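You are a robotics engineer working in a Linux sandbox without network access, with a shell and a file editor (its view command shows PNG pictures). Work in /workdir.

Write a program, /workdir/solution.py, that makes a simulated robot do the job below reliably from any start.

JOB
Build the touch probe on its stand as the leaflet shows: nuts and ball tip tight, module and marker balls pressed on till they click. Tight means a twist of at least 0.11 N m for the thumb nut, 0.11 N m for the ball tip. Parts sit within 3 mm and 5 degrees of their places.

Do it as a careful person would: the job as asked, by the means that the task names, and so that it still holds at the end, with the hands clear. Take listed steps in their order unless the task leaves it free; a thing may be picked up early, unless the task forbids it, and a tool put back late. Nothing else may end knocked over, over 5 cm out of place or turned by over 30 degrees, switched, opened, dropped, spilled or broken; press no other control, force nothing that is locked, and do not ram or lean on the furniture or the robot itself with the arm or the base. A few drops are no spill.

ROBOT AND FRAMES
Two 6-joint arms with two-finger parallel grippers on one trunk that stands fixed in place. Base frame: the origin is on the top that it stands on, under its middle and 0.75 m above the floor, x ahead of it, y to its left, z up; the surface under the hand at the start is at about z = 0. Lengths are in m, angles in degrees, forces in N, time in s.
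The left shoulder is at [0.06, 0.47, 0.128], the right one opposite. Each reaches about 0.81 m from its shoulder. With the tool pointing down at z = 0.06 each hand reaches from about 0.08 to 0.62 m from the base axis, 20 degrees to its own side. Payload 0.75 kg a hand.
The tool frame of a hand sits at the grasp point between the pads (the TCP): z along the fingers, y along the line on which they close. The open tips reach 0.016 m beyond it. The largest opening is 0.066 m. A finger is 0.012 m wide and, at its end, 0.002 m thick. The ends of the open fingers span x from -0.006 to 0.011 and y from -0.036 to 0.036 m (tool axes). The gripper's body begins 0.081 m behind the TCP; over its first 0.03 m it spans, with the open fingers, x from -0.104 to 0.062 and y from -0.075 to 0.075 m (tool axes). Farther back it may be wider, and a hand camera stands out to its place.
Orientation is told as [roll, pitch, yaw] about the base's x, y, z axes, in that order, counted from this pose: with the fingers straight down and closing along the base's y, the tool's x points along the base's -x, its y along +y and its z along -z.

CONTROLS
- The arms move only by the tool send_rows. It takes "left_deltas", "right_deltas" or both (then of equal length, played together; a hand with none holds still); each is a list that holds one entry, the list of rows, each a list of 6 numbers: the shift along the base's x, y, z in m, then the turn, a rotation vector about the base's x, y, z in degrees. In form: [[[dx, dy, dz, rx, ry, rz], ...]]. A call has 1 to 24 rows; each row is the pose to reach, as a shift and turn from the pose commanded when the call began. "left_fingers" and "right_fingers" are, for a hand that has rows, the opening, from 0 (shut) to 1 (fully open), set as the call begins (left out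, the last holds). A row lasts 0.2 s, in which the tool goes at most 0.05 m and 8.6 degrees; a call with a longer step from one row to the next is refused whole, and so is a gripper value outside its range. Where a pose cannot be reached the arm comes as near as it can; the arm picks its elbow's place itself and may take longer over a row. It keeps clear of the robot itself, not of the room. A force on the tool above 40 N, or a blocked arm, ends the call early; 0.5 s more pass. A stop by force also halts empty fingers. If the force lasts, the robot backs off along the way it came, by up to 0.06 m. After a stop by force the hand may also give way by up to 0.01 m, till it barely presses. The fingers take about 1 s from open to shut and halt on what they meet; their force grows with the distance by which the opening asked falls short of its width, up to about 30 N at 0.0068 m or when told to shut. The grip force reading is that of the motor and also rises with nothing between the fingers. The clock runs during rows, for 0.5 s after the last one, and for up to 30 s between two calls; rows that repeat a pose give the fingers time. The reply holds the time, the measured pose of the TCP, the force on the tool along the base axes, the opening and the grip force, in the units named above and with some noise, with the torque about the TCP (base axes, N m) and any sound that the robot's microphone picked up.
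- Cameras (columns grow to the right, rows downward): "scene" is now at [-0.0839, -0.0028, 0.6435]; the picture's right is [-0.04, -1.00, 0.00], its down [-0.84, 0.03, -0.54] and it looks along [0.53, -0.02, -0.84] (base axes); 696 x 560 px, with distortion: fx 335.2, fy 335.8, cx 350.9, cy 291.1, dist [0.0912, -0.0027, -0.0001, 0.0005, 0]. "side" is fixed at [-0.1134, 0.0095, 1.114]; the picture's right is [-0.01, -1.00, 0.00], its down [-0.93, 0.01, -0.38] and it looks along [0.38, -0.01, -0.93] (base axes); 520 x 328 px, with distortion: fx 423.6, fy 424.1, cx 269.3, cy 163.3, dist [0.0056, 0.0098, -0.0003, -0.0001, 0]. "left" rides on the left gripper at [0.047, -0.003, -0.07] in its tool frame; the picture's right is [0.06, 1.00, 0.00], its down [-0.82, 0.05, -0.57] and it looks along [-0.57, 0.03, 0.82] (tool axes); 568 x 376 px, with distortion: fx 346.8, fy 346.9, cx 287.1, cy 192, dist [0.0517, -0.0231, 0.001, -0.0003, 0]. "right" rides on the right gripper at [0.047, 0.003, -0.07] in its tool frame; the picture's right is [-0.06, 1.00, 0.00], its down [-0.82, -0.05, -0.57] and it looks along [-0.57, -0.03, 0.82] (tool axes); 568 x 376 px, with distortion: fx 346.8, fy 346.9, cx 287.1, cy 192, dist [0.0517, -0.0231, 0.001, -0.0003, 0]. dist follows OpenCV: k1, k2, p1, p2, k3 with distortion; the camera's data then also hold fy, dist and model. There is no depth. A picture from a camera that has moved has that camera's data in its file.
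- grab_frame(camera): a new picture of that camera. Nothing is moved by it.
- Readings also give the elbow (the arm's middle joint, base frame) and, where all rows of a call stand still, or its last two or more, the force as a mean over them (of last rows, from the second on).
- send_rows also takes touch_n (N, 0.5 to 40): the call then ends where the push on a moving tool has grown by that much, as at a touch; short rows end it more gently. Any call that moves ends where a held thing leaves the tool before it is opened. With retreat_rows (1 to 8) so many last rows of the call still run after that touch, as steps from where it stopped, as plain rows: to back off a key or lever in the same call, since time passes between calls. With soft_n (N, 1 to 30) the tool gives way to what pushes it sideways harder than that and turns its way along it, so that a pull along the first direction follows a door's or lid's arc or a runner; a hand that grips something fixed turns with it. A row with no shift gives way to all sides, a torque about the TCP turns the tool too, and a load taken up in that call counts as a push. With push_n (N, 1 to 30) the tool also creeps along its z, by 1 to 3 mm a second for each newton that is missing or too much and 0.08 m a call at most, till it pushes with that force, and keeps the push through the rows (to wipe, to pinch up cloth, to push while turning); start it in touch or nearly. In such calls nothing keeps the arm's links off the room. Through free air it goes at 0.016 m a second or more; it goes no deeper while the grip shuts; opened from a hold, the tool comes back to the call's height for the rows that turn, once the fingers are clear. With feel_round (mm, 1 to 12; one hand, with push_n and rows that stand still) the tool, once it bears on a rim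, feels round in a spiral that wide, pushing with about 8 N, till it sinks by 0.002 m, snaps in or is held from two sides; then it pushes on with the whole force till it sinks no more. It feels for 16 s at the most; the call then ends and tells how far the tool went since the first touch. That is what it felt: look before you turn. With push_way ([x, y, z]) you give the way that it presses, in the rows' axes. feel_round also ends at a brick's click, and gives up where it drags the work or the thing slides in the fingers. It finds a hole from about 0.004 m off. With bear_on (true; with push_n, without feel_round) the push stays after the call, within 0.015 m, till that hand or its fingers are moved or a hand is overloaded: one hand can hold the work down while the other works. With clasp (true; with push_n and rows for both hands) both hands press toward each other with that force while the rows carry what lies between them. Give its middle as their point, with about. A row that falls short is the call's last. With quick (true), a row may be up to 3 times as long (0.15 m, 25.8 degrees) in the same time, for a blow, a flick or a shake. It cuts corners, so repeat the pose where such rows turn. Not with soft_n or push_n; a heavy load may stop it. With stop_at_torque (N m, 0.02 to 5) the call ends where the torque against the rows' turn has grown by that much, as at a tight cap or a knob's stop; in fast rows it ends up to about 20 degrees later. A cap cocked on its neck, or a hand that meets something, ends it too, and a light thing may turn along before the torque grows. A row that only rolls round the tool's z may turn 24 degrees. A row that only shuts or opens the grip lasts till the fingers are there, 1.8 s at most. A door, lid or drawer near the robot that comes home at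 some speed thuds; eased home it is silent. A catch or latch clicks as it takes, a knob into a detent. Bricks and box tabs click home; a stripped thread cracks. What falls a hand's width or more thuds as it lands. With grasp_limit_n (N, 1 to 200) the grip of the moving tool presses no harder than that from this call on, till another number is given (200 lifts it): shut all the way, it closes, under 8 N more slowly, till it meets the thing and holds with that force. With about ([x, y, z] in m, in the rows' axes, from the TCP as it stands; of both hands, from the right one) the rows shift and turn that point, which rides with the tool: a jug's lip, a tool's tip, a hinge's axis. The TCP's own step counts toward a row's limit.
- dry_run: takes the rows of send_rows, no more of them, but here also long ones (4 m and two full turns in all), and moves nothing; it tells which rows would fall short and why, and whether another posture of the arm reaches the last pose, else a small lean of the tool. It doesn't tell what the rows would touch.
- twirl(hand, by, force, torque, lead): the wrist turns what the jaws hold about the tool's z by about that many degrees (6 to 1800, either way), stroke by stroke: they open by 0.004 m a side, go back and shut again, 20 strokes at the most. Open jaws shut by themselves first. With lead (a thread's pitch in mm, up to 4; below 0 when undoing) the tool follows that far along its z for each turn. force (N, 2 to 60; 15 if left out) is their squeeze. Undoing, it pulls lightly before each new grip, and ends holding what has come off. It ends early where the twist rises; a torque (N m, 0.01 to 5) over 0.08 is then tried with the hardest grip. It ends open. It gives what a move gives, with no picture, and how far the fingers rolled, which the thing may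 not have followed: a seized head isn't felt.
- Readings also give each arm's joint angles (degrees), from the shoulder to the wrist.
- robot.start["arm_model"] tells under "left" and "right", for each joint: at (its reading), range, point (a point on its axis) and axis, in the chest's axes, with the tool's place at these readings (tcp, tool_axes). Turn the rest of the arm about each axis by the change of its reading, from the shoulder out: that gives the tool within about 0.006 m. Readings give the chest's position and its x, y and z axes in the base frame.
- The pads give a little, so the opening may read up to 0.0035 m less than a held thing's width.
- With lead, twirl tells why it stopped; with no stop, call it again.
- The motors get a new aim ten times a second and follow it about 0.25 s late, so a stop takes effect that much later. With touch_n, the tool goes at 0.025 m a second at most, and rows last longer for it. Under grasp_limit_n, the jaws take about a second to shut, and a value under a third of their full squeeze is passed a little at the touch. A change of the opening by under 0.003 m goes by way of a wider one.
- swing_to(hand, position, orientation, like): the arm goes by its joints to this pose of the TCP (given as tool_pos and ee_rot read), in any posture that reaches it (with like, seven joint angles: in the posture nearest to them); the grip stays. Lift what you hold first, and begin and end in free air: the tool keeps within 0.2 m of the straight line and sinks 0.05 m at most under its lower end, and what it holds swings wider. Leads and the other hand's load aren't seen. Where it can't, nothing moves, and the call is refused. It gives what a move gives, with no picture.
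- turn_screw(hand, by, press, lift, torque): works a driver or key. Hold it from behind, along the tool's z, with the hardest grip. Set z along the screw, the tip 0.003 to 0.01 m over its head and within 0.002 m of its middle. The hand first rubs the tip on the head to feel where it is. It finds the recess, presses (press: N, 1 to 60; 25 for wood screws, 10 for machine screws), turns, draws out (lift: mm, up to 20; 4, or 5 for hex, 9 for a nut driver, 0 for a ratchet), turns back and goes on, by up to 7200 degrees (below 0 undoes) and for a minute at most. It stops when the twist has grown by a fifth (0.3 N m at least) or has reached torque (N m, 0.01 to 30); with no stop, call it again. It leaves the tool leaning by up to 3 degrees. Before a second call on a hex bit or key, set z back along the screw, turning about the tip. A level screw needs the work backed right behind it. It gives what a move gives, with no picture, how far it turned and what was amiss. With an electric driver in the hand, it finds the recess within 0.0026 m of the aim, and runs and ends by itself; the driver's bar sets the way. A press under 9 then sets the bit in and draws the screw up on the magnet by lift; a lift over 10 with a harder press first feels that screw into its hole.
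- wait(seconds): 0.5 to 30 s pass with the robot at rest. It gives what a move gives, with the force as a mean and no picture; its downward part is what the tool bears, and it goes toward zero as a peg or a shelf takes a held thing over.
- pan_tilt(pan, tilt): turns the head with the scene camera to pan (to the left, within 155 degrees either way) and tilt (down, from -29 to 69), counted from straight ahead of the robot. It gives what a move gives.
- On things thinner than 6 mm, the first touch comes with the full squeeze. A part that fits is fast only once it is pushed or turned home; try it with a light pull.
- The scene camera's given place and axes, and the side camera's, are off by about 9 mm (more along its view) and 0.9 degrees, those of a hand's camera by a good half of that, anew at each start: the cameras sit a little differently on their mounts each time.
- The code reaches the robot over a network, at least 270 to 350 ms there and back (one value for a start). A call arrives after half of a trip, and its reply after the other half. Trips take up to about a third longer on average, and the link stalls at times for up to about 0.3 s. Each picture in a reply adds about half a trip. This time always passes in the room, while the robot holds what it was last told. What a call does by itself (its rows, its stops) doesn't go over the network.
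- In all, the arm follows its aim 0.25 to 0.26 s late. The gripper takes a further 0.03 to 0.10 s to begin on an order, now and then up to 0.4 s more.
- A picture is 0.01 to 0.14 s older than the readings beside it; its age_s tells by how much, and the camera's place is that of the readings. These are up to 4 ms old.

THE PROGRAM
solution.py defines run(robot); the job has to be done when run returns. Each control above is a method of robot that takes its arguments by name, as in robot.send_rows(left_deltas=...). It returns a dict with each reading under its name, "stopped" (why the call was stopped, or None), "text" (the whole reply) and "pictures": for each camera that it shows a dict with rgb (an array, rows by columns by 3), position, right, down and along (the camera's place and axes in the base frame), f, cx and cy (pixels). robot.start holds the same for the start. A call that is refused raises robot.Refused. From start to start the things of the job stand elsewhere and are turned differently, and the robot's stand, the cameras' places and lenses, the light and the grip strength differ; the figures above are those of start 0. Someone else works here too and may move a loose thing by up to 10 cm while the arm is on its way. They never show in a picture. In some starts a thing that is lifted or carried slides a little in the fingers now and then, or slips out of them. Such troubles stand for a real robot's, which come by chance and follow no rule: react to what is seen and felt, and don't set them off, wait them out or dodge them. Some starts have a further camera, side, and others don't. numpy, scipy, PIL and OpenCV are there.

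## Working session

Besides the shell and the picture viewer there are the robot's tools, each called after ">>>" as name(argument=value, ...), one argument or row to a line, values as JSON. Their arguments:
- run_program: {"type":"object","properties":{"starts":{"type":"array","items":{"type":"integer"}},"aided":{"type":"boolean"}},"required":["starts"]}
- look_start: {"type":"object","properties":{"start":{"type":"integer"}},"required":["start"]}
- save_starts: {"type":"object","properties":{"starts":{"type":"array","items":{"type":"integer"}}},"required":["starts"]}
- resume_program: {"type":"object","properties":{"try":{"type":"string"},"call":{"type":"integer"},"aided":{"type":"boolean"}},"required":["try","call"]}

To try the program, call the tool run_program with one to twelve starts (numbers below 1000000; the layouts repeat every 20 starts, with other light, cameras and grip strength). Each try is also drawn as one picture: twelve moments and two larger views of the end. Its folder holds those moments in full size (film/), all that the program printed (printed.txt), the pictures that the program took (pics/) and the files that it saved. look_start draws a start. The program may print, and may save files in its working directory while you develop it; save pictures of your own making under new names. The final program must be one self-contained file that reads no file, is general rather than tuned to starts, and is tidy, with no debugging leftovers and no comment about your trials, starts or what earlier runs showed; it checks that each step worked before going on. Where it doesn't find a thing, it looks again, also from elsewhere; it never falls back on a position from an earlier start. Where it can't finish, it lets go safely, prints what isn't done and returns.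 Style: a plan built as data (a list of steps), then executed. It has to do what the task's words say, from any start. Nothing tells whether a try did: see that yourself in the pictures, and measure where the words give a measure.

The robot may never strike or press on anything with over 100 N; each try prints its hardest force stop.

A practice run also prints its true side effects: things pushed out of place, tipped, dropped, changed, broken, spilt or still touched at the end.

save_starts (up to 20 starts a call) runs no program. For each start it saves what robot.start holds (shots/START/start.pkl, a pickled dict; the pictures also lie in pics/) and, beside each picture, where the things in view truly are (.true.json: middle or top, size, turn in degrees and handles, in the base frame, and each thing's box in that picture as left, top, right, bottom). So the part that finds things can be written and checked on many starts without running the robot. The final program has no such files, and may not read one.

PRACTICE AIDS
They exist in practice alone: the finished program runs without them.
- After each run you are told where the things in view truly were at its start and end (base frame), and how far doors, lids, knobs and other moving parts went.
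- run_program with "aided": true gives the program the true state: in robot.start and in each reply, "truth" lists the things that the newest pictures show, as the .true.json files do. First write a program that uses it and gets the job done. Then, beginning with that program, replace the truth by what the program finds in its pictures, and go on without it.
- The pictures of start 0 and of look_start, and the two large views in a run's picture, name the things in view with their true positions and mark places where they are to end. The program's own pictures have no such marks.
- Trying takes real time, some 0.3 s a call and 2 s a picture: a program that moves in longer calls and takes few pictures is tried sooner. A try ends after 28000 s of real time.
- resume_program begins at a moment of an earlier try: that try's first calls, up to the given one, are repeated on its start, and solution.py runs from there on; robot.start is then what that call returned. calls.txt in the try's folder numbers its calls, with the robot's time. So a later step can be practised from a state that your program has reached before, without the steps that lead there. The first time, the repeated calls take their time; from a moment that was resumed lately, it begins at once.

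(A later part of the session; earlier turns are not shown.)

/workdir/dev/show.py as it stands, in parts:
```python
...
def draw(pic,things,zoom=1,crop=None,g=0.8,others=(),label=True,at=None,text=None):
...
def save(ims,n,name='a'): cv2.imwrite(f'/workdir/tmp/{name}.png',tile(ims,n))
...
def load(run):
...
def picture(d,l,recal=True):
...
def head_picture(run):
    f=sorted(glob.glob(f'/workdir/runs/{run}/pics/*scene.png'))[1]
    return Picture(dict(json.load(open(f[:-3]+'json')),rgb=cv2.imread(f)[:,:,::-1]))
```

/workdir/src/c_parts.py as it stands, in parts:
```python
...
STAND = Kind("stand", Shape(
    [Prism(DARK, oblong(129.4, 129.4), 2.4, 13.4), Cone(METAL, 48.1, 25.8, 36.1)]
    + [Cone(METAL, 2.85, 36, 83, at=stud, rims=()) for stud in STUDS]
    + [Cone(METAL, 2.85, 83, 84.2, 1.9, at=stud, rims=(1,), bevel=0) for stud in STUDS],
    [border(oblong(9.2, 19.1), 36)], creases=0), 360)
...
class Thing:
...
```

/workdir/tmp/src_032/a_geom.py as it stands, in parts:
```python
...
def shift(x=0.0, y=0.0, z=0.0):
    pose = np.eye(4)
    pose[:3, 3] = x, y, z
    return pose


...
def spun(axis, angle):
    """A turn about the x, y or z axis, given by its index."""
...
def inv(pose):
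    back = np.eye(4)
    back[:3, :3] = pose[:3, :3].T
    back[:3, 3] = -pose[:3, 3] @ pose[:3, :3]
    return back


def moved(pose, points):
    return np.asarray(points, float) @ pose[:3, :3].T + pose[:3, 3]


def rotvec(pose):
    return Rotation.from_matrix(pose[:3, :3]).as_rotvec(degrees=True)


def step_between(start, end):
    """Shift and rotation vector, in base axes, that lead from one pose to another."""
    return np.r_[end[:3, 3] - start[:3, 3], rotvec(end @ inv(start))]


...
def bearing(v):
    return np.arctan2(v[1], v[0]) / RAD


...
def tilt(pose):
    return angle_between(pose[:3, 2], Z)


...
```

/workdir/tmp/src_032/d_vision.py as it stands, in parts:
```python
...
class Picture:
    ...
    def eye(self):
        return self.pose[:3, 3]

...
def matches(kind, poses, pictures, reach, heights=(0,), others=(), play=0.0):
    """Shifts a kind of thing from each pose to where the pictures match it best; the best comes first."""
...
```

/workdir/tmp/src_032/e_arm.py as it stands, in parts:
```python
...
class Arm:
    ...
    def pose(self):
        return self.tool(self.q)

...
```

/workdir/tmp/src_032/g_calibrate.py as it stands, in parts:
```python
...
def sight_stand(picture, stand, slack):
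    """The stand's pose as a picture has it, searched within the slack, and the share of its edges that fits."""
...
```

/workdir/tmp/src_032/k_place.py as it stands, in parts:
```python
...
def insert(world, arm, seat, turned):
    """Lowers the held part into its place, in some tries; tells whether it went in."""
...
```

```bash
cd /workdir && grep -h "sight_stand\|adjust" runs/032_start151/notes.txt | head -50; for r in runs/03[12]_start*/ runs/029_start*/; do echo -n "$r "; grep -h "sight_stand" $r/notes.txt | sed 's/.*), //; s/np.float64(//; s/)//g' | tr '\n' ' '; echo; done
```

```text
7 sight_stand (array([282.1, -67.5,   3.2,   7. ,   2.2]), np.float64(0.56))
7 adjust (array([319.9, -27.2,   0. ,   0. ,   3.6]), array([0., 0., 0., 0., 0., 0.]), np.float64(3.3))
9 sight_stand (array([326.2, -31.9,   0.4,   3.5,  -1.5]), np.float64(0.87))
9 adjust (array([332.7, -14.4,   0. ,   0. ,   6.4]), array([ 0.93,  0.18,  0.52,  2.55, 17.24, 17.07]), np.float64(9.2))
11 sight_stand (array([314.6,  -5.7,  -0.1,   5.5,   3.9]), np.float64(0.82))
11 adjust (array([348.5, -21.5,   0. ,   0. ,   2.7]), array([ 0.71,  0.16,  2.1 ,  2.97, 15.45, 20.62]), np.float64(4.6))
13 sight_stand (array([343.2, -22.8,  -0.2,   0.7,   2.6]), np.float64(0.88))
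13 adjust (array([349.3, -23.4,   0. ,   0. ,   1.5]), array([ 2.81,  1.35,  1.37,  2.45, 13.72, 18.4 ]), np.float64(4.6))
15 sight_stand (array([347.9, -20.4,  -1.5,   0.2,   1.6]), np.float64(0.82))
15 adjust (array([376.9, -14.4,   0. ,   0. ,   5.2]), array([ 1.7 ,  1.21,  2.07,  1.43, 13.09, 17.51]), np.float64(4.6))
17 sight_stand (array([377.8, -14. ,  -0.1,   0.2,   4.9]), np.float64(0.86))
17 adjust (array([376.5, -14.2,   0. ,   0. ,   5.1]), array([ 1.96,  0.84,  1.72,  1.37, 12.07, 16.35]), np.float64(4.6))
19 sight_stand (array([377.4, -15.3,   0.6,   0.1,   4.7]), np.float64(0.93))
19 adjust (array([375.8, -14.8,   0. ,   0. ,   4.9]), array([ 2.03,  1.53,  1.74,  1.36, 11.22, 15.63]), np.float64(4.5))
21 sight_stand (array([376. , -14.8,   0.3,   0.2,   4.9]), np.float64(0.82))
21 adjust (array([375.1, -15.4,   0. ,   0. ,   4.9]), array([ 1.84,  1.37,  1.66,  1.33, 10.72, 14.76]), np.float64(4.5))
24 sight_stand (array([317.8, -60.8,  10.8,   3.4,  -0.1]), np.float64(0.54))
24 adjust (array([336.1, -39.1,   0. ,   0. ,   1. ]), array([ 1.58,  1.73,  1.49,  2.01,  9.9 , 13.4 ]), np.float64(4.5))
26 sight_stand (array([338.1, -39.1, -11.1,   2.9,   0.5]), np.float64(0.88))
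26 adjust (array([311.2, -55.9,   0. ,   0. ,  -1.8]), array([ 1.41,  1.86,  2.31,  3.84, 10.24, 12.84]), np.float64(9.5))
28 sight_stand (array([332.1, -85.6,   5. ,   2.7,  -3.9]), np.float64(0.18))
30 sight_stand (array([333.4, -87.7, -11.8,   1.3, 177.4]), np.float64(0.17))
32 sight_stand (array([309.1, -64. ,  -6. ,   2.4,  -2.3]), np.float64(0.43))
34 sight_stand (array([337. , -23.4,  -5.3,   2.6,  -2.7]), np.float64(0.36))
36 sight_stand (array([335.1, -23.7,  -1.7,   3.1,  -2. ]), np.float64(0.24))
38 sight_stand (array([312. , -59.4,  -4.4,   0.6,  -2.3]), np.float64(0.75))
38 adjust (array([316.1, -52.7,   0. ,   0. ,  -1.1]), array([ 1.34,  1.7 ,  5.16,  4.38, 10.5 , 12.31]), np.float64(4.5))
41 sight_stand (array([317.4, -52.9,  -0.3,   0.1,  -1. ]), np.float64(0.91))
41 adjust (array([346.5, -34.8,   0. ,   0. ,  -1.5]), array([0., 0., 0., 0., 0., 0.]), np.float64(4.8))
43 sight_stand (array([349.3, -35. ,   0.8,   0.1,  -1.6]), np.float64(0.89))
43 adjust (array([355.1, -34.8,   0. ,   0. ,   1.3]), array([0.27, 0.24, 0.09, 0.16, 0.13, 0.33]), np.float64(4.6))
45 sight_stand (array([358.6, -33.8,  -0.2,   0. ,   1.2]), np.float64(0.86))
45 adjust (array([355.5, -29. ,   0. ,   0. ,   1. ]), array([0.1 , 0.16, 0.23, 0.12, 0.12, 0.38]), np.float64(4.6))
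47 sight_stand (array([354.5, -30. ,  -0.4,   0.4,   0.6]), np.float64(0.88))
47 adjust (array([354.3, -28.2,   0. ,   0. ,   1.3]), array([0.34, 0.46, 0.38, 0.31, 0.32, 0.75]), np.float64(4.6))
49 sight_stand (array([354. , -27.8,  -0.6,   0.3,   1.6]), np.float64(0.82))
49 adjust (array([354.4, -28.8,   0. ,   0. ,   2.1]), array([0.48, 0.34, 0.44, 0.45, 0.44, 1.09]), np.float64(4.5))
51 sight_stand (array([355.1, -28.4,  -0.2,   0.2,   1.8]), np.float64(0.86))
51 adjust (array([354.3, -28.4,   0. ,   0. ,   2.3]), array([0.67, 0.39, 0.47, 0.44, 0.71, 1.19]), np.float64(4.5))
53 sight_stand (array([354.6, -29.1,   0.5,   0.1,   2.2]), np.float64(0.93))
53 adjust (array([354. , -28.7,   0. ,   0. ,   2.5]), array([0.55, 0.83, 0.54, 0.35, 0.76, 1.17]), np.float64(4.5))
55 sight_stand (array([353.8, -28.3,   0. ,   0.1,   2.4]), np.float64(0.83))
55 adjust (array([353.9, -28.6,   0. ,   0. ,   2.5]), array([0.55, 0.87, 0.52, 0.33, 0.73, 1.11]), np.float64(4.5))
58 sight_stand (array([321.2, -60.7,   0.6,   1.6,  -0.8]), np.float64(0.86))
58 adjust (array([327.9, -43.3,   0. ,   0. ,  -0.1]), array([1.28, 2.12, 0.41, 0.62, 0.94, 1.01]), np.float64(4.4))
60 sight_stand (array([328.3, -44.1,  -0.6,   0.2,  -0.1]), np.float64(0.89))
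60 adjust (array([327. , -44.2,   0. ,   0. ,  -0.2]), array([1.22, 2.05, 0.38, 0.6 , 0.97, 0.97]), np.float64(4.4))
62 sight_stand (array([331.5, -49.3,  -0.4,   0.3,  -0.2]), np.float64(0.88))
62 adjust (array([328.2, -43.7,   0. ,   0. ,  -0. ]), array([1.16, 1.96, 0.4 , 0.58, 0.96, 0.93]), np.float64(4.4))
64 sight_stand (array([326.8, -43.2,  -0.5,   0.2,   0.1]), np.float64(0.86))
runs/031_start124/ 0.91 0.89 0.84 0.9 0.84 0.88 0.93 0.84 0.89 0.9 0.91 0.86 0.86 0.83 0.87 0.89 
runs/031_start127/ 0.9 0.88 0.85 0.88 0.8 0.84 0.93 0.81 0.87 0.86 0.9 0.87 0.84 0.85 0.85 0.89 
runs/031_start130/ 0.93 0.9 0.87 0.92 0.84 0.9 0.94 0.87 0.87 0.89 0.91 0.89 0.84 0.84 0.89 0.89 
runs/031_start134/ 0.87 0.87 0.83 0.89 0.87 0.88 0.91 0.86 0.86 0.89 0.87 0.84 0.85 0.82 0.89 0.9 
runs/031_start136/ 0.92 0.86 0.87 0.9 0.84 0.88 0.84 0.91 0.83 0.8 0.85 0.85 0.81 0.8 0.88 0.83 
runs/031_start137/ 0.89 0.78 0.83 0.87 0.78 0.82 0.89 0.82 0.86 0.85 0.86 0.84 0.81 0.82 0.83 0.9 
runs/032_start140/ 0.89 0.88 0.84 0.89 0.83 0.86 0.83 0.91 0.89 0.88 0.9 0.87 0.83 0.82 0.88 0.9 
runs/032_start142/ 0.91 0.89 0.82 0.9 0.83 0.85 0.94 0.83 0.9 0.88 0.89 0.9 0.85 0.83 0.89 0.88 
runs/032_start147/ 0.92 0.89 0.87 0.91 0.84 0.9 0.93 0.87 0.9 0.89 0.91 0.85 0.85 0.82 0.89 0.89 
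runs/032_start151/ 0.56 0.87 0.82 0.88 0.82 0.86 0.93 0.82 0.54 0.88 0.18 0.17 0.43 0.36 0.24 0.75 0.91 0.89 0.86 0.88 0.82 0.86 0.93 0.83 0.86 0.89 0.88 0.86 0.83 0.81 0.87 0.9 
runs/032_start156/ 0.89 0.83 0.83 0.87 0.84 0.85 0.82 0.89 0.87 0.86 0.89 0.93 0.83 0.86 0.92 0.86 
runs/032_start159/ 0.86 0.88 0.82 0.87 0.82 0.9 0.84 0.83 0.85 0.88 0.88 0.86 0.84 0.84 0.88 0.92 
runs/029_start101/ 0.83 0.84 0.82 0.89 0.86 0.9 0.92 0.86 0.8 0.85 0.83 0.82 0.81 0.79 0.86 0.86 
runs/029_start103/ 0.91 0.89 0.86 0.9 0.83 0.86 0.94 0.85 0.9 0.89 0.89 0.9 0.85 0.84 0.89 0.9 
runs/029_start105/ 0.9 0.87 0.84 0.89 0.84 0.86 0.82 0.91 0.87 0.84 0.85 0.92 0.83 0.8 0.9 0.85 
runs/029_start108/ 0.88 0.85 0.81 0.87 0.82 0.85 0.84 0.89 0.87 0.82 0.87 0.91 0.83 0.83 0.92 0.83 
runs/029_start113/ 0.91 0.93 0.86 0.89 0.84 0.87 0.88 0.91 0.92 0.87 0.91 0.94 0.86 0.86 0.92 0.91 
runs/029_start115/ 0.89 0.87 0.84 0.9 0.81 0.87 0.93 0.81 0.87 0.9 0.89 0.91 0.85 0.83 0.87 0.89 
```

```bash
cd /workdir && cat dev/show.py; cat src/d_vision.py
```

```text
import sys,pickle,json,time,glob,os; sys.path.insert(0,'/workdir/src'); sys.path.insert(0,'/workdir/dev')
os.environ['OMP_NUM_THREADS']=os.environ['OPENBLAS_NUM_THREADS']='1'
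exec("from "+sorted(glob.glob("/workdir/src/*.py"))[-1].split("/")[-1][:-3]+" import *")
from util import gam,tile
np.set_printoptions(precision=2,suppress=True,linewidth=220)
def draw(pic,things,zoom=1,crop=None,g=0.8,others=(),label=True,at=None,text=None):
    im=cv2.resize(gam(pic.rgb[:,:,::-1],g),None,fx=zoom,fy=zoom,interpolation=cv2.INTER_CUBIC)
    for t in things:
        tr=pic.trace(t,others)
        for u,w in zip(tr.pixels,tr.weights): cv2.circle(im,tuple(int(v) for v in np.round(((u+0.5)*zoom-0.5)*16)),9 if zoom>1 else 2,(255,0,255) if w>.45 else (255,255,0),-1,cv2.LINE_AA,4)
        if label and not crop and len(tr.pixels): cv2.putText(im,f'{t.kind.name.split()[-1]} {t.score:.2f}',tuple(int(v) for v in tr.pixels.max(0)*zoom),0,0.38,(0,0,255),1,cv2.LINE_AA)
    if crop:
        c=pic.pixels(things[0].middle if at is None else at)*zoom
        im=cv2.getRectSubPix(im,(crop,crop),(float(np.clip(round(c[0]),0,im.shape[1]-1))+.5,float(np.clip(round(c[1]),0,im.shape[0]-1))+.5))
    if text: cv2.putText(im,text,(3,12),0,0.42,(0,255,255),1,cv2.LINE_AA)
    return im
def save(ims,n,name='a'): cv2.imwrite(f'/workdir/tmp/{name}.png',tile(ims,n))
KINDS={k.name:k for k in list(globals().values()) if isinstance(k,Kind)}
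class FakeRobot: pass
def load(run):
    d=pickle.load(open(glob.glob(f'/workdir/runs/{run}')[-1]+'/data.pkl','rb'))
    r=FakeRobot(); r.start=dict(d['start']); r.start['pictures']=pickle.load(open('/workdir/shots/0/start.pkl','rb'))['pictures']
    w=World(r)
    for a,s in zip(w.arms,d['world']['arms']):
        for k in ('offsets','mount','given_mount','footing'): setattr(a,k,s[k])
    w.parts=[Thing(KINDS[n],p,s,b) for n,p,s,b in d['world']['parts']]; w.stand=(w.parts+[None])[0]
    d['w']=w; d['looks']=[l for l in d['log'] if l['what']=='look']
    return d
def picture(d,l,recal=True):
    a=[a for a in d['w'].arms if a.side==l['side']][0]
    p=Picture(dict(rgb=cv2.imdecode(l['png'],1),f=l['focal'][0],fy=l['focal'][1],cx=l['centre'][0],cy=l['centre'][1],dist=l['lens']),a.tool(l['q'])@a.mount if recal else l['pose'])
    p.tool=a.tool(l['q']) if recal else l['tool']
    p.cover_fingers(p.tool,l['opening']); p.arm=a; p.q=l['q']; p.n=l['n']; p.opening=l['opening']
    if not a.casts:
        a.casts=[None]; a.casts=[picture(d,m).cast for m in d['looks'] if m['side']==l['side'] and m['n']<140][:15]
    if a.casts and a.casts[0] is not None: p.cast=np.median(a.casts,0)
    return p
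def survey_pictures(d):
    n={l['n'] for l in d['log'] if l['what']=='call' and 'survey' in l['by']}
    return [picture(d,l) for l in d['looks'] if l['n'] in n or l['by']=='main'][:34]
def world_at(d,n):
    """the world as it was at the last step that began at or before call n"""
    w=d['w']; K=dict(KINDS,**{k.name:k for k in PEGS}); s=[l for l in d['log'] if l['what']=='step' and l['n']<=n][-1]['world']
    w.parts=[Thing(K[k],p,sc,None if b is None else PLAN[min(max(b,2),len(PLAN)-2)].arguments[0]) for k,p,sc,b in s['parts']]; w.stand=w.parts[0]
    w.boards=[Thing(K[k],p) for k,p in s['boards']]; w.fixtures=w.fixtures[:3]+[Thing(K[k],p) for k,p in s['extra']]
    w.obstacles=[Thing(K[k],p) for k,p in s.get('obstacles',[])]
    return w
def pictures(d,a,b): return [picture(d,l) for l in d['looks'] if a<l['n']<=b]
def head_picture(run):
    f=sorted(glob.glob(f'/workdir/runs/{run}/pics/*scene.png'))[1]
    return Picture(dict(json.load(open(f[:-3]+'json')),rgb=cv2.imread(f)[:,:,::-1]))
from c_parts import *

# ---------------------------------------------------------------- pictures

FINGER_COVER = np.array([[8.1, 0, 16.3], [8.3, 1.7, 14.3], [17.6, 22.5, -32], [23.3, 20, -43.7],
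                         [23.3, 60, -43.7], [-25, 90, -46], [-24, 6, -46], [-1.7, -0.2, 14.6]])
SCORE = attrgetter("score")
Trace = namedtuple("Trace", "points pixels normals weights patches areas colours")


def doubts(place, lean, spin=None):
    """The covariance of a pose in base axes, from its likely errors of place, lean and spin."""
    return np.diag(np.r_[np.ones(3) * place, lean, lean, lean if spin is None else spin] ** 2)


class Picture:
    """A camera's picture, with the means to match shapes against it."""

    def __init__(self, shot, pose=None):
        self.rgb = np.asarray(shot["rgb"], np.uint8)
        self.focal = np.array([shot["f"], shot.get("fy", shot["f"])])
        self.centre = np.array([shot["cx"], shot["cy"]])
        self.lens = np.array(shot.get("dist", np.zeros(5)), float)
        self.pose = frame(1000 * np.array(shot["position"]), shot["along"], shot["right"]) if pose is None else pose
        self.clear = np.ones(self.rgb.shape[:2], np.uint8)

    @property
    def eye(self):
        return self.pose[:3, 3]

    def cover_fingers(self, tool, opening):
        for side in (-1, 1):
            outline = self.pixels(moved(tool, (FINGER_COVER + opening / 2 * Y) * [1, side, 1]))
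            cv2.fillPoly(self.clear, [np.round(outline).astype(np.int32)], 0)
        self.clear = cv2.erode(self.clear, np.ones((5, 5), np.uint8))

    def pixels(self, points):
        local = (points - self.eye) @ self.pose[:3, :3]
        flat = local[..., :2] / np.maximum(local[..., 2:], 1)
        square = np.minimum(np.sum(flat ** 2, -1, keepdims=True), 2.5)
        return flat * (1 + square * (self.lens[0] + square * self.lens[1])) * self.focal + self.centre

    def ground(self, pixels, height):
        """Where the rays through the pixels reach a height."""
        matrix = np.array([[self.focal[0], 0, self.centre[0]], [0, self.focal[1], self.centre[1]], [0, 0, 1]])
        flat = cv2.undistortPoints(np.asarray(pixels, float).reshape(-1, 1, 2), matrix, self.lens)[:, 0]
        rays = np.c_[flat, np.ones(len(flat))] @ self.pose[:3, :3].T
        return self.eye + rays * (height - self.eye[2]) / np.minimum(rays[:, 2:], -0.01)

    def scale(self, point):
        """Pixels to the millimetre at a point."""
        return self.focal[0] / max((point - self.eye) @ self.pose[:3, 2], 1)

    def shows(self, points, others=()):
        """Which of the points lie in the picture, hidden neither by the fingers nor by other things."""
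        column, row = np.round(self.pixels(points)).astype(int).T
        shown = (column > 2) & (column < self.clear.shape[1] - 3) & (row > 2) & (row < self.clear.shape[0] - 3)
        shown[shown] = self.clear[row[shown], column[shown]] > 0
        for other in others:
            near = shown & (norm(np.cross(unit(points - self.eye), other.middle - self.eye)) < other.kind.shape.size)
            if near.any():
                shown[near] = ~other.hides(self.eye, points[near], 0.3)
        return shown

    @cached_property
    def cast(self):
        """The camera's colour cast, taken from the white table cloth."""
        colours = self.rgb[self.clear > 0][::7] + 1.0
        low, high = np.percentile(colours[:, 2], [75, 93])
        cloth = np.median(colours[(colours[:, 2] >= low) & (colours[:, 2] <= high)], 0)
        return cloth / cloth.mean()

    @cached_property
    def smooth(self):
        """The picture, rid of some noise and scaled so that the table cloth is grey and about 200 bright."""
        image = cv2.GaussianBlur((self.rgb / self.cast).astype(np.float32), (0, 0), 0.6)
        return image * np.float32(200 / (np.percentile(image[self.clear > 0][::7].max(1), 85) + 1))

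    def grain(self, blur):
        """The direction of the edges, as cosine and sine of twice its angle; zero where there are none."""
        blurred = cv2.GaussianBlur(self.smooth, (0, 0), blur)
        across, down = cv2.Sobel(blurred, -1, 1, 0) / 8, cv2.Sobel(blurred, -1, 0, 1) / 8
        a, b, c = (across ** 2).mean(2), (down ** 2).mean(2), (across * down).mean(2)
        return np.array([a - b, 2 * c]) / (a + b + (blurred.mean(2) + 30) / np.float32(18 * blur))

    @cached_property
    def layers(self):
        """The coarse grain, followed by how much each pixel looks like each colour."""
        return np.concatenate([(100 * self.grain(1.3)).astype(np.int8), colour_layers(self.smooth / 200)]) * (self.clear > 0)

    def trace(self, thing, others=()):
        """The edges of a thing that should show (points, pixels, normals, weights), and its patches."""
        edges, weights, patches, areas, colours = thing.kind.shape.aspect(moved(inv(thing.pose), self.eye))
        points, patches = moved(thing.pose, edges[:, :3]), moved(thing.pose, patches)
        edge_shown, patch_shown = np.split(
            self.shows(np.r_[points, patches], [other for other in others if other is not thing]), [len(points)])
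        points, ahead = points[edge_shown], 0.1 * edges[edge_shown, 3:] @ thing.pose[:3, :3].T
        pixels = self.pixels(points)
        runs = self.pixels(points + ahead) - pixels
        foreshortened = np.minimum(norm(runs) / (0.08 * self.scale(thing.middle)), 1)
        return Trace(points, pixels, unit(runs)[:, ::-1] * [-1, 1], weights[edge_shown] * foreshortened,
                     self.pixels(patches[patch_shown]), areas[patch_shown], colours[patch_shown])

    def tally(self, layers, pixels, weights, reach):
        """The weighted sum of the layers' values at the pixels, for every shift within reach."""
        spots = np.round(pixels[:, ::-1]).astype(int)
        low, high, shape = spots.min(0) - reach, spots.max(0) + reach + 1, np.array(self.clear.shape)
        inside = tuple(slice(a, b) for a, b in zip(np.maximum(low, 0), high))
        padding = np.maximum([-low, high - shape], 0).T.ravel()
        total = 0
        for layer in set(layers):
            kernel = np.zeros(high - low - 2 * reach, np.float32)
            np.add.at(kernel, tuple((spots[layers == layer] - low - reach).T), weights[layers == layer])
            window = cv2.copyMakeBorder(self.layers[layer][inside].astype(np.float32), *padding, cv2.BORDER_CONSTANT)
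            total = total + cv2.matchTemplate(window, kernel, cv2.TM_CCORR) / 100
        return total

    def scores(self, thing, offsets, others=(), play=0.0):
        """How well a thing's edges and colours match at each of some offsets, give or take the play."""
        trace = self.trace(thing, others)
        if len(trace.pixels) < 12 or not len(trace.patches):
            return np.zeros(len(offsets))
        a, b = trace.normals.T
        share = trace.weights / (trace.weights.sum() + 6)
        totals = np.sqrt(np.bincount(trace.colours, trace.areas))
        shifts = np.round(self.pixels(thing.middle + offsets) - self.pixels(thing.middle)).astype(int).clip(-700, 700)
        reach = np.abs(shifts).max() + 2
        edges = self.tally(np.repeat([0, 1], len(share)), np.r_[trace.pixels, trace.pixels],
                           np.r_[share * (a * a - b * b), share * 2 * a * b], reach)
        tint = self.tally(trace.colours + 2, trace.patches, trace.areas / totals[trace.colours] / totals.sum(), reach)
        scores = (0.1 + 0.9 * edges) * (0.6 + 0.4 * tint)
        scores = cv2.dilate(scores, np.ones((1 + 2 * round(play * self.scale(thing.middle)),) * 2, np.uint8))
        return scores[shifts[:, 1] + reach, shifts[:, 0] + reach]

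    def edge_offsets(self, pixels, normals, reach):
        """How far along each normal the likeliest edge lies, and how clear it is."""
        steps = np.arange(-int(2 * reach) - 2, int(2 * reach) + 3) / 2
        profile = 0
        for aside in (-1.2, 0, 1.2):
            spots = (pixels + aside * normals[:, ::-1] * [-1, 1])[:, None] + normals[:, None] * steps[:, None]
            profile = profile + cv2.remap(self.smooth, spots.astype(np.float32), None, cv2.INTER_CUBIC,
                                          borderMode=cv2.BORDER_REPLICATE) / 3
        slope = norm(profile[:, 2:] - profile[:, :-2]) / np.sqrt((profile.mean((1, 2))[:, None] + 30) / 55)
        before, here, after, steps = slope[:, :-2], slope[:, 1:-1], slope[:, 2:], steps[2:-2]
        merit = ((here >= before) & (here > after) & (here > 2)) * np.sqrt(here) * np.exp(-(steps / reach) ** 2)
        best = np.arange(len(pixels)), merit.argmax(1)
        between = (before - after)[best] / np.minimum((before - 2 * here + after)[best], -1e-6) / 4
        return steps[best[1]] + np.clip(between, -1, 1), (merit[best] > 0) * here[best] ** 2 / (here[best] ** 2 + 16)

    def fit(self, things, doubt, others=(), reach=4.0, pivot=None):
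        """The motion that lays the things' edges on those of the picture, the doubt left, and the share that fits."""
        pivot = things[0].middle if pivot is None else pivot
        others = [other for other in others if other not in things]
        step, prior = np.zeros(6), np.linalg.inv(doubt)
        for span in np.geomspace(reach, 1.5, 7):
            shifted = [Thing(thing.kind, about(pivot, step) @ thing.pose) for thing in things]
            traces = [self.trace(thing, shifted + others) for thing in shifted]
            points, pixels, normals, weights = (np.concatenate([trace[i] for trace in traces]) for i in range(4))
            if len(points) < 12:
                return np.eye(4), doubt, 0.0
            offsets, clarity = self.edge_offsets(pixels, normals, span)
            trust = weights * clarity / (1 + (3 * offsets / span) ** 2) ** 2 / (0.5 * span) ** 2
            rates = np.array([np.sum((self.pixels(moved(about(pivot + step[:3], way), points)) - pixels) * normals, 1)
                              for way in 0.01 * np.eye(6)]) / 0.01
            known = prior + (rates * trust) @ rates.T
            step = step + np.linalg.solve(known, rates @ (trust * offsets) - prior @ step)
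        fitting = weights * np.sqrt(clarity) * np.exp(-(offsets / 1.1) ** 2)
        return about(pivot, step), np.linalg.inv(known), fitting.sum() / (weights.sum() + 3)


def colour_layers(image):
    """How much each pixel looks like each colour, from -100 to 100."""
    def rising(value, low, high):
        return np.clip(200 * (value - low) / (high - low) - 100, -100, 100).astype(np.int8)

    logs, bright = np.log(image + 0.08), image.max(2)
    red, blue = logs[..., 0] - logs[..., 1], logs[..., 2] - logs[..., 1]
    grey = rising(np.hypot(red, blue), 0.3, 0.12)
    tests = {DARK: [rising(bright, 0.65, 0.35), grey],
             METAL: [75 + rising(bright, 1.0, 0.65) // 4, rising(bright, 0.08, 0.25), np.maximum(grey, -50)],
             WHITE: [rising(bright, 0.4, 0.7), grey],
             TEAL: [rising(red, -0.05, -0.3), rising(blue, -0.25, -0.1), rising(blue, 0.3, 0.15)],
             GREEN: [rising(red, -0.05, -0.25), rising(blue, -0.08, -0.25)],
             RED: [rising(red, 0.35, 0.65), rising(red + blue, 0.1, 0.4)],
             BRASS: [rising(blue, -0.35, -0.6), rising(red, -0.1, 0.05)],
             BLUE: [rising(blue, -0.05, 0.2), rising(blue + red, -0.25, -0.05)],
             WOOD: [rising(red - blue, 0.12, 0.3), rising(bright, 0.2, 0.5)]}
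    return np.array([np.min(tests[colour], 0) for colour in sorted(tests)])


def matches(kind, poses, pictures, reach, heights=(0,), others=(), play=0.0):
    """Shifts a kind of thing from each pose to where the pictures match it best; the best comes first."""
    scale = max(picture.scale(poses[0][:3, 3]) for picture in pictures)
    across = np.linspace(-reach, reach, 2 * min(int(reach * scale) + 1, 70) + 1)
    offsets = np.stack(np.meshgrid(across, across, heights), -1).reshape(-1, 3)
    straying = 0.01 * (norm(offsets) / (reach + 1)) ** 2
    found = []
    for pose in poses:
        scores = np.mean([picture.scores(Thing(kind, pose), offsets, others, play) for picture in pictures], 0)
        found.append(Thing(kind, shift(*offsets[np.argmax(scores - straying)]) @ pose, scores.max()))
    return sorted(found, key=lambda thing: -thing.score)
```

```bash
cd /workdir && cat src/a_geom.py src/c_parts.py; sed -n 1,170p src/b_solids.py
```

```text
"""Builds the touch probe on its stand, as the leaflet shows.

Lengths are in millimetres and angles in degrees; poses are 4 x 4 matrices.
"""
import itertools
from collections import namedtuple
from contextlib import suppress
from copy import copy
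from dataclasses import dataclass
from functools import cached_property, lru_cache
from operator import attrgetter

import cv2
import numpy as np
from scipy.optimize import least_squares
from scipy.spatial.transform import Rotation

# ---------------------------------------------------------------- poses

X, Y, Z = np.eye(3)
RAD = np.pi / 180


def unit(v):
    return v / np.maximum(np.linalg.norm(v, axis=-1, keepdims=True), 1e-12)


def norm(v):
    return np.linalg.norm(v, axis=-1)


def wrap(angle, period=360.0):
    return (angle + period / 2) % period - period / 2


def shift(x=0.0, y=0.0, z=0.0):
    pose = np.eye(4)
    pose[:3, 3] = x, y, z
    return pose


def turn(rotvec):
    pose = np.eye(4)
    pose[:3, :3] = cv2.Rodrigues(np.asarray(rotvec, float) * RAD)[0]
    return pose


def spun(axis, angle):
    """A turn about the x, y or z axis, given by its index."""
    pose, i, j = np.eye(4), (axis + 1) % 3, (axis + 2) % 3
    pose[i, i] = pose[j, j] = np.cos(angle * RAD)
    pose[j, i] = np.sin(angle * RAD)
    pose[i, j] = -pose[j, i]
    return pose


def nudge(step):
    """The pose of a shift followed by a rotation vector."""
    return shift(*step[:3]) @ turn(step[3:6])


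def inv(pose):
    back = np.eye(4)
    back[:3, :3] = pose[:3, :3].T
    back[:3, 3] = -pose[:3, 3] @ pose[:3, :3]
    return back


def moved(pose, points):
    return np.asarray(points, float) @ pose[:3, :3].T + pose[:3, 3]


def rotvec(pose):
    return Rotation.from_matrix(pose[:3, :3]).as_rotvec(degrees=True)


def step_between(start, end):
    """Shift and rotation vector, in base axes, that lead from one pose to another."""
    return np.r_[end[:3, 3] - start[:3, 3], rotvec(end @ inv(start))]


def stepped(start, step):
    end = turn(step[3:]) @ start
    end[:3, 3] = start[:3, 3] + step[:3]
    return end


def about(point, step):
    """The motion, in base axes, that turns about a point and shifts it."""
    return shift(*point) @ nudge(step) @ shift(*-point)


def frame(origin, z_axis, x_hint=X):
    """A pose with the given z axis, its x axis as near as can be to the hint."""
    z_axis = unit(np.asarray(z_axis, float))
    y_axis = np.cross(z_axis, x_hint)
    y_axis = unit(y_axis if np.linalg.norm(y_axis) > 1e-3 else np.cross(z_axis, np.roll(x_hint, 1)))
    pose = shift(*origin)
    pose[:3, :3] = np.c_[np.cross(y_axis, z_axis), y_axis, z_axis]
    return pose


def heading(angle):
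    angle = np.asarray(angle, float) * RAD
    return np.stack([np.cos(angle), np.sin(angle), 0 * angle], -1)


def bearing(v):
    return np.arctan2(v[1], v[0]) / RAD


def angle_between(a, b):
    return np.arccos(np.clip(unit(a) @ unit(b), -1, 1)) / RAD


def tilt(pose):
    return angle_between(pose[:3, 2], Z)


DOWN = turn(180 * Y)
from b_solids import *

# ---------------------------------------------------------------- the parts of the probe
# Each part's frame lies at its foot, with z along its axis as it is built in.

DARK, METAL, WHITE, TEAL, GREEN, RED, BRASS, BLUE, WOOD = range(9)
THIRDS = (0, 120, 240)
STUDS = [36 * heading(angle) for angle in THIRDS]
POCKETS = [34 * heading(angle + 60) for angle in THIRDS]
PINS = [50 * heading(angle) for angle in THIRDS]
Hold = namedtuple("Hold", "width spot direction", defaults=[0])  # direction: that of the fingers' closing line


@dataclass(eq=False)
class Kind:
    name: str
    shape: Shape
    period: int = 0  # the turn about its axis after which it looks the same; 0 if it is round
    holds: tuple = ()
    rests: tuple = (0,)  # the tilts at which it can rest on a table
    steady: int = 12  # the tilt from which it is sure to fall back on its foot
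    reversible: bool = False
    play: tuple = (0.6, 0.8, 0.8)  # by how much it tends to turn between the fingers, about the tool's axes

    @property
    def bulky(self):
        return self.shape.radius > 30

    @property
    def flip(self):
        """The turn that puts it upside down in its place."""
        return about(self.shape.middle, np.r_[0, 0, 0, 180 * Y])


STAND = Kind("stand", Shape(
    [Prism(DARK, oblong(129.4, 129.4), 2.4, 13.4), Cone(METAL, 48.1, 25.8, 36.1)]
    + [Cone(METAL, 2.85, 36, 83, at=stud, rims=()) for stud in STUDS]
    + [Cone(METAL, 2.85, 83, 84.2, 1.9, at=stud, rims=(1,), bevel=0) for stud in STUDS],
    [border(oblong(9.2, 19.1), 36)], creases=0), 360)
MODULE = Kind("amplifier module", Shape(
    [Prism(GREEN, oblong(19.6, 25.25), 6.1, 22.9), Prism(DARK, oblong(7.8, 18), 0, 6.1)],
    [border(oblong(9.2, 9.8), 23)]), 180, (Hold(20, 18 * Z), Hold(26, 18 * Z, 90)), (0, 90, 180, 45))
RING = Kind("sensor ring", Shape(
    [Cone(DARK, 48, 0, 12)],
    [rim(20, 0), rim(20, 12)] + [rim(3.45, z, stud) for stud in STUDS for z in (0, 12)]
    + [rim(10.45, 12, pocket) for pocket in POCKETS]), 120, (Hold(28, 7 * Z - 34 * X),), (0, 180), 50)
CELL = Kind("load cell", Shape(
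    [Cone(METAL, 10.17, 0, 5.9, rims=(0,)), Cone(BLUE, 10.17, 5.9, 10.3, rims=(0,), bevel=0),
     Cone(METAL, 10.17, 10.3, 11.7, rims=(1,)), Cone(METAL, 3.55, 11.7, 14, rims=(1,))], creases=1, faint=(0, 3)),
    0, (Hold(20, 9.6 * Z),), (0, 90, 180), 30)
PLATE = Kind("tool plate", Shape(
    [Cone(METAL, 48, 0, 7), Cone(METAL, 13, 7, 19), Prism(METAL, hexagon(10), 19, 82),
     Cone(METAL, 3, 82, 93, rims=(1,))],
    [rim(3.5, 7, stud) for stud in STUDS]), 120, [Hold(10, height * Z) for height in (46, 62, 76)], (0, 117), 50)
BUSH = Kind("spring bush", Shape([Cone(TEAL, 8.07, 0, 10)], [rim(3.35, 0), rim(3.35, 10)]),
            0, (Hold(16, 7 * Z),), (0, 90), 30, reversible=True)
NUT = Kind("thumb nut", Shape(
    [Cone(BRASS, 6.8, 0, 4.4, rims=(0,)), Cone(BRASS, 10.14, 4.4, 14.8)], [rim(3.4, 0), rim(3.4, 14.8)]),
    0, (Hold(20, 10 * Z),), (0, 90, 180), 22)
STEM = Kind("probe stem", Shape([Cone(RED, 10.42, 0, 55, bevel=0.12)], [rim(6.05, 0), rim(6.05, 55)]),
            0, (Hold(21, 36 * Z),), (0, 90), reversible=True)
STAR = Kind("marker star", Shape(
    [Cone(METAL, 14.2, 0, 8, bevel=0.4)]
    + [Prism(METAL, oblong(48, 12.8, (34, 0), angle), 0, 8, sides=(0, 1, 2)) for angle in THIRDS]
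    + [Cone(METAL, 1.8, 8, 14.4, at=pin, rims=(1,)) for pin in PINS],
    [border(hexagon(10.8), z) for z in (0, 8)]),
    120, (Hold(13, 5.5 * Z + 22 * X, 90),), (0, 180), 50, play=(0.6, 5, 0.8))
TIP = Kind("ball tip", Shape(
    [Cone(METAL, 11, 0, 14), Cone(METAL, 10, 14, 18.7, 3.85, rims=()), Cone(METAL, 3.85, 18.7, 33, rims=()),
     Ball(WHITE, 8, 39.2)], [rim(3.5, 0)], creases=0.8, faint=(2,)), 0, (Hold(22, 8.5 * Z),), (0, 95), 22)
MARKER = Kind("marker ball", Shape([Cone(DARK, 6.1, 0, 9.5, rims=(0,)), Ball(WHITE, 8, 14.8)]),
              0, (Hold(16, 12 * Z),), (0, 83), play=(5, 3, 5))
BOARD = Kind("board", Shape([Prism(WOOD, oblong(269.4, 269.4), 0, 8)], creases=0), 90)
PEGS = (Kind("pegs of kit A", Shape([Prism(DARK, oblong(25, 38, (-60, 70)), 8, 15),
                                     Cone(METAL, 4.5, 8, 18, at=(-60, -55))]), 360),
        Kind("pegs of kit B", Shape([Cone(METAL, 2.4, 8, 14, at=(x, y)) for x in (20, -35) for y in (100, 52.5, 5)]
                                    + [Cone(METAL, 5, 8, 20, at=(20, -85))]), 360))
LEAFLET = Kind("leaflet", Shape([Prism(WHITE, oblong(2, 420), 0, 304)], creases=0), rests=(28.5,))
CARTON = Kind("carton", Shape([Prism(WOOD, oblong(102, 354), 0, 65), Prism(WOOD, oblong(102, 121, (0, -3)), 65, 200)],
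                              creases=0))
BLOCK = Kind("block", Shape([Prism(DARK, oblong(102, 49.3), 0, 75)], creases=0.2))
BOTTLE = Kind("bottle", Shape([Cone(RED, 33, 0, 146, rims=(0,)), Cone(RED, 33, 146, 219, 16, rims=()),
                               Cone(RED, 16, 219, 251, rims=(1,))], creases=0))
OBSTACLES = {LEAFLET: range(-20, 21, 5), CARTON: range(-20, 21, 5), BOTTLE: [0], BLOCK: range(-90, 90, 10)}  # their yaws
KIT = {RING: 1, PLATE: 1, STAR: 1, MODULE: 1, STEM: 1, BUSH: 3, NUT: 3, TIP: 1, CELL: 3, MARKER: 3}


@dataclass(eq=False)
class Thing:
    kind: Kind
    pose: np.ndarray
    score: float = 1.0
    seat: object = None  # where on the stand it is built in
    tries: int = 0  # how often a hand has gone for it

    @property
    def middle(self):
        return moved(self.pose, self.kind.shape.middle)

    @property
    def bottom(self):
        return moved(self.pose, self.kind.shape.corners)[:, 2].min()

    @property
    def top(self):
        return moved(self.pose, self.kind.shape.corners)[:, 2].max()

    def distance(self, points):
        return self.kind.shape.distance(moved(inv(self.pose), points))

    def hides(self, eye, points, margin):
        back = inv(self.pose)
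        return self.kind.shape.entered(moved(back, eye), moved(back, points), margin).min(0) < 0.99
from a_geom import *

# ---------------------------------------------------------------- solids
# A solid is convex and of one colour. It has bounding planes, patches (points on its surface, with
# normals as long as the area they stand for), and it gives points and tangents on its edges.


def samples(length):
    """How many points stand for an edge of this length."""
    return int(min(max(round(2.2 * length ** 0.75), 2), 110))


def line_points(start, end):
    count = samples(norm(end - start))
    share = (np.arange(count)[:, None] + 0.5) / count
    return np.hstack([start + share * (end - start), 0 * share + unit(end - start)])


def circle_points(centre, radius, axes=np.eye(3)):
    angles = np.linspace(0, 360, samples(6.3 * radius), endpoint=False)
    return np.hstack([centre + radius * heading(angles) @ axes.T, heading(angles + 90) @ axes.T])


def outside(across, along):
    """The distance from a solid, given the distances from its side and from its nearer end."""
    return np.hypot(np.maximum(across, 0), np.maximum(along, 0)) + np.minimum(np.maximum(across, along), 0)


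class Cone:
    """An upright cylinder or truncated cone."""

    def __init__(self, colour, radius, low, high, top_radius=None, at=(0, 0), rims=(0, 1), bevel=0.25):
        self.colour, self.radii = colour, (radius, top_radius or radius)
        self.ends = np.array([[at[0], at[1], low], [at[0], at[1], high]], float)
        self.slope = (self.radii[0] - self.radii[1]) / (high - low)
        self.rims = [circle_points(self.ends[i] + (1 - 2 * i) * bevel * Z, self.radii[i] - bevel) for i in rims]
        around = heading(np.arange(0, 360, 10 if radius > 20 else 20))
        self.corners = np.concatenate([end + r * around for end, r in zip(self.ends, self.radii)])
        normals = unit(around + self.slope * Z)
        offsets = -np.sum(normals * (self.ends[0] + np.cos(np.pi / len(around)) * radius * around), 1)
        self.planes = np.r_[np.c_[normals, offsets], [[0, 0, -1, low], [0, 0, 1, -high]]]
        share = np.pi / len(around)
        self.patches = np.concatenate(
            [np.c_[self.ends.mean(0) + np.mean(self.radii) * around, normals * 2 * share * radius * (high - low)]]
            + [np.c_[end + 0.75 * r * around, 0 * around + way * share * r * r]
               for end, r, way in zip(self.ends, self.radii, (-Z, Z))])

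    def edges(self, eye):
        sight = eye - self.ends[0]
        graze = (self.radii[0] - self.slope * sight[2]) / max(np.hypot(*sight[:2]), 1e-6)
        if abs(graze) >= 1:
            return self.rims
        sides = heading(bearing(sight) + np.array([-1, 1]) * np.arccos(graze) / RAD)
        return self.rims + [line_points(*(self.ends + np.outer(self.radii, side))) for side in sides]

    def distance(self, points):
        low, high = self.ends[:, 2]
        radius = self.radii[0] - self.slope * (np.clip(points[..., 2], low, high) - low)
        return outside(norm(points[..., :2] - self.ends[0, :2]) - radius,
                       np.maximum(low - points[..., 2], points[..., 2] - high))


class Ball:
    def __init__(self, colour, radius, height):
        self.colour, self.radius, self.centre = colour, radius, height * Z
        level = np.linspace(-1, 1, 90)[:, None]
        normals = heading(137.5 * np.arange(90)) * np.sqrt(1 - level ** 2) + level * Z
        self.corners = self.centre + radius * normals
        self.planes = np.c_[normals, -normals @ self.centre - 0.96 * radius]
        self.patches = np.c_[self.corners, normals * 4 * np.pi * radius ** 2 / 45][::2]

    def edges(self, eye):
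        sight = eye - self.centre
        share = min(self.radius ** 2 / (sight @ sight), 0.9)
        return [circle_points(self.centre + share * sight, self.radius * np.sqrt(1 - share),
                              frame((0, 0, 0), sight)[:3, :3])]

    def distance(self, points):
        return norm(points - self.centre) - self.radius


class Prism:
    """An upright prism on a convex outline that runs anticlockwise."""

    def __init__(self, colour, outline, low, high, sides=None):
        self.colour, self.low, self.high = colour, low, high
        foot, top = outline + low * Z, outline + high * Z
        self.corners = np.r_[foot, top]
        runs = np.roll(outline, -1, 0) - outline
        normals = unit(np.cross(runs, Z))
        self.planes = np.r_[np.c_[normals, -np.sum(normals * foot, 1)], [[0, 0, -1, low], [0, 0, 1, -high]]]
        lines = [(ring[i], ring[i] + runs[i]) for ring in (foot, top) for i in sides or range(len(ring))]
        self.lines = [np.concatenate([line_points(*ends) for ends in lines + ([] if sides else [*zip(foot, top)])])]
        middle = outline.mean(0)
        wedges = np.cross(outline - middle, runs) / 6
        self.patches = np.concatenate([
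            np.r_[np.c_[spots + (low + high) / 2 * Z, np.cross(runs, Z) * (high - low) / 3],
                  np.c_[0.7 * spots + 0.3 * middle + high * Z, wedges],
                  np.c_[0.7 * spots + 0.3 * middle + low * Z, -wedges]]
            for spots in (outline + share * runs for share in (0.2, 0.5, 0.8))])

    def edges(self, eye):
        return self.lines

    def distance(self, points):
        return outside((points @ self.planes[:-2, :3].T + self.planes[:-2, 3]).max(-1),
                       np.maximum(self.low - points[..., 2], points[..., 2] - self.high))


def oblong(length, width, at=(0, 0), angle=0):
    corners = np.array([[-1, -1, 0], [1, -1, 0], [1, 1, 0], [-1, 1, 0]]) * [length / 2, width / 2, 0]
    return moved(spun(2, angle), corners + [at[0], at[1], 0])


def hexagon(flats):
    return heading(np.arange(30, 360, 60)) * flats / 3 ** 0.5


def rim(radius, height, at=(0, 0)):
    return circle_points(np.array([at[0], at[1], height], float), radius)


def border(outline, height):
    return np.concatenate([line_points(a + height * Z, b + height * Z)
                           for a, b in zip(outline, np.roll(outline, -1, 0))])


class Shape:
    """A rigid thing: solids, and marks on them such as the rims of holes."""

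    def __init__(self, solids, marks=(), creases=0.35, faint=()):
        self.creases = creases  # the weight of an edge that isn't on its solid's outline
        self.faint = faint  # the indices of the solids that mirror their surroundings and hardly show
        self.solids, self.marks = list(solids), np.concatenate([np.zeros((0, 6)), *marks])
        self.corners = np.concatenate([solid.corners for solid in self.solids])
        self.patches = np.concatenate([solid.patches for solid in self.solids])
        self.colours = np.concatenate([[solid.colour] * len(solid.patches) for solid in self.solids])
        self.height = self.corners[:, 2].max()
        self.radius = norm(self.corners[:, :2]).max()
        self.middle = Z * (self.height + self.corners[:, 2].min()) / 2
        self.size = norm(self.corners - self.middle).max()

    def entered(self, eye, points, margin=-0.35):
        """Where the rays from the eye through the points enter each solid, grown by the margin: 1 is at the point."""
        found = []
        for solid in self.solids:
            rate = solid.planes[:, :3] @ (points - eye).T + 1e-9
            cross = (margin - solid.planes[:, :3] @ eye - solid.planes[:, 3])[:, None] / rate
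            enter = np.maximum(np.where(rate < 0, cross, 0).max(0), 0)
            found.append(np.where(enter < np.where(rate > 0, cross, np.inf).min(0), enter, np.inf))
        return np.array(found)

    def aspect(self, eye):
        """What an eye sees: edges with their weights, and patches with their areas and colours."""
        groups = [np.concatenate([np.zeros((0, 6)), *solid.edges(eye)]) for solid in self.solids]
        owners = np.repeat(np.arange(len(groups)), [len(group) for group in groups])
        edges = np.concatenate(groups + [self.marks])
        facing = np.sum(unit(eye - self.patches[:, :3]) * self.patches[:, 3:], 1)
        front = np.flatnonzero(facing > 0.25 * norm(self.patches[:, 3:]))
        entered = self.entered(eye, np.r_[edges, self.patches[front]][:, :3])
        on_outline = np.isinf(entered[owners, np.arange(len(owners))])
        weights = np.where(on_outline, 1, self.creases) * np.where(np.isin(owners, self.faint), 0.3, 1)
        weights = np.r_[weights, np.ones(len(self.marks))]
        edge_seen, patch_seen = np.split(entered.min(0) > 1, [len(edges)])
        edge_seen, front = edge_seen & (weights > 0), front[patch_seen]
        return edges[edge_seen], weights[edge_seen], self.patches[front, :3], facing[front], self.colours[front]

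    def distance(self, points):
        """Each point's distance from the shape; below zero inside it."""
        return np.min([solid.distance(points) for solid in self.solids], 0)
```

```bash
cd /workdir && cat > tmp/t120.py <<'E'
import sys; sys.path.insert(0,'/workdir/dev')
from show import *
d=load('032_start151'); w=d['w']
f=sorted(glob.glob('/workdir/runs/032_start151/pics/*scene.png')); print(f)
head=head_picture('032_start151')
guesses = itertools.product((200, 330, 460), (-195, -65, 65, 195), range(-40, 50, 10))
best = matches(STAND, [shift(x, y) @ spun(2, yaw) for x, y, yaw in guesses], [head], 70)[0]
best = matches(STAND, [best.pose], [head], 15)[0]
print(best.pose[:3,3],best.score,bearing(best.pose[:3,0]))
p=picture(d,d['looks'][0],False)
ims=[draw(p,[best])]
for sl in (70,110,140):
    t=time.time(); s,share=sight_stand(p,best,sl); print(sl,s[:3,3],tilt(s),share,time.time()-t); ims.append(draw(p,[Thing(STAND,s)]))
    s,share=sight_stand(p,Thing(STAND,s),30); print('  again',s[:3,3],tilt(s),share)
save(ims,2)
for a in w.arms: print(a.offsets)
E
python tmp/t120.py
```

```text
['/workdir/runs/032_start151/pics/000_scene.png', '/workdir/runs/032_start151/pics/006_scene.png']
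[341.67 -48.67   0.  ] 0.6835558 0.0
70 [282.11 -67.45   3.25] 6.987843333586101 0.5565930212564999 0.9341237545013428
  again [280.3  -67.53   2.22] 9.780400217575066 0.9260931266134171
110 [281.28 -68.62   0.68] 8.565691109908183 0.705518609607069 1.0579326152801514
  again [280.3  -67.53   2.22] 9.780634409667316 0.9260701707543025
140 [282.07 -67.91   1.13] 7.089457948152563 0.641821541670719 1.27970552444458
  again [280.3  -67.53   2.22] 9.78018456209532 0.9261134290062646
[-2.64  0.64  0.43  8.87 -0.62 -4.38]
[ 0.65 -0.23 -0.06 -0.48 -1.01 -0.76]
```

View /workdir/tmp/a.png

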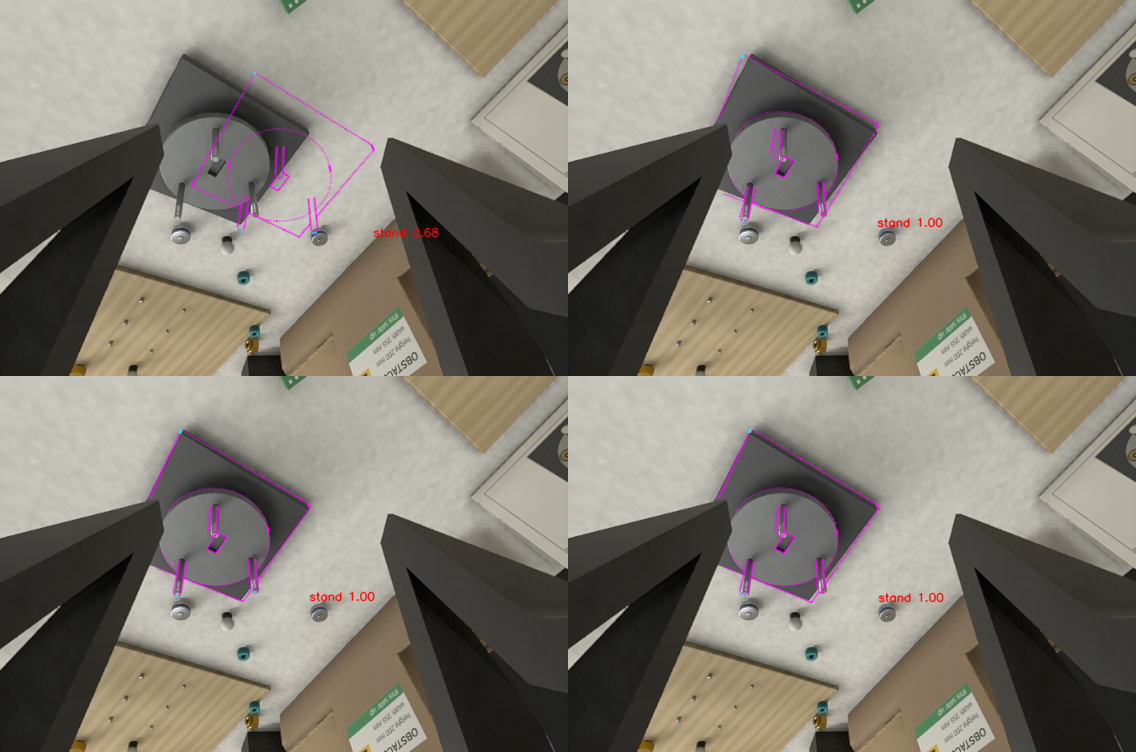

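```bash
cd /workdir && cat > tmp/t121.py <<'E'
import sys; sys.path.insert(0,'/workdir/dev')
from show import *
rows=[]
for r in sorted(glob.glob('/workdir/runs/0[23][0-9]_start*')):
    if not os.path.exists(r+'/data.pkl') or r.split('/')[-1][:3] not in('024','026','029','031','032','027'): continue
    try: d=pickle.load(open(r+'/data.pkl','rb'))
    except Exception as e: continue
    if not d['world']: continue
    for a in d['world']['arms']:
        rows.append(np.r_[a['offsets'],step_between(np.eye(4),inv(a['given_mount'])@a['mount']),moved(a['footing'],a['linkage']['shoulder'])-a['linkage']['shoulder'],rotvec(a['footing'])])
rows=np.array(rows); print(len(rows)); print('mean',rows.mean(0)); print('std',rows.std(0)); print('max',np.abs(rows).max(0))
E
python tmp/t121.py
```

```text
80
mean [ 0.16 -0.03  0.14 -0.29 -0.32  0.74  0.1  -0.15 -0.6  -0.1   0.01  0.03  0.   -0.   -0.28 -0.03 -0.04  0.  ]
std [0.88 0.29 0.31 2.58 1.26 1.94 2.59 2.87 6.72 0.34 0.25 0.25 0.04 1.47 0.85 0.11 0.24 0.02]
max [ 2.64  0.7   0.86  8.87  2.79  4.42  6.43  7.77 18.41  1.16  0.71  0.68  0.08  3.85  1.82  0.33  0.81  0.04]
```

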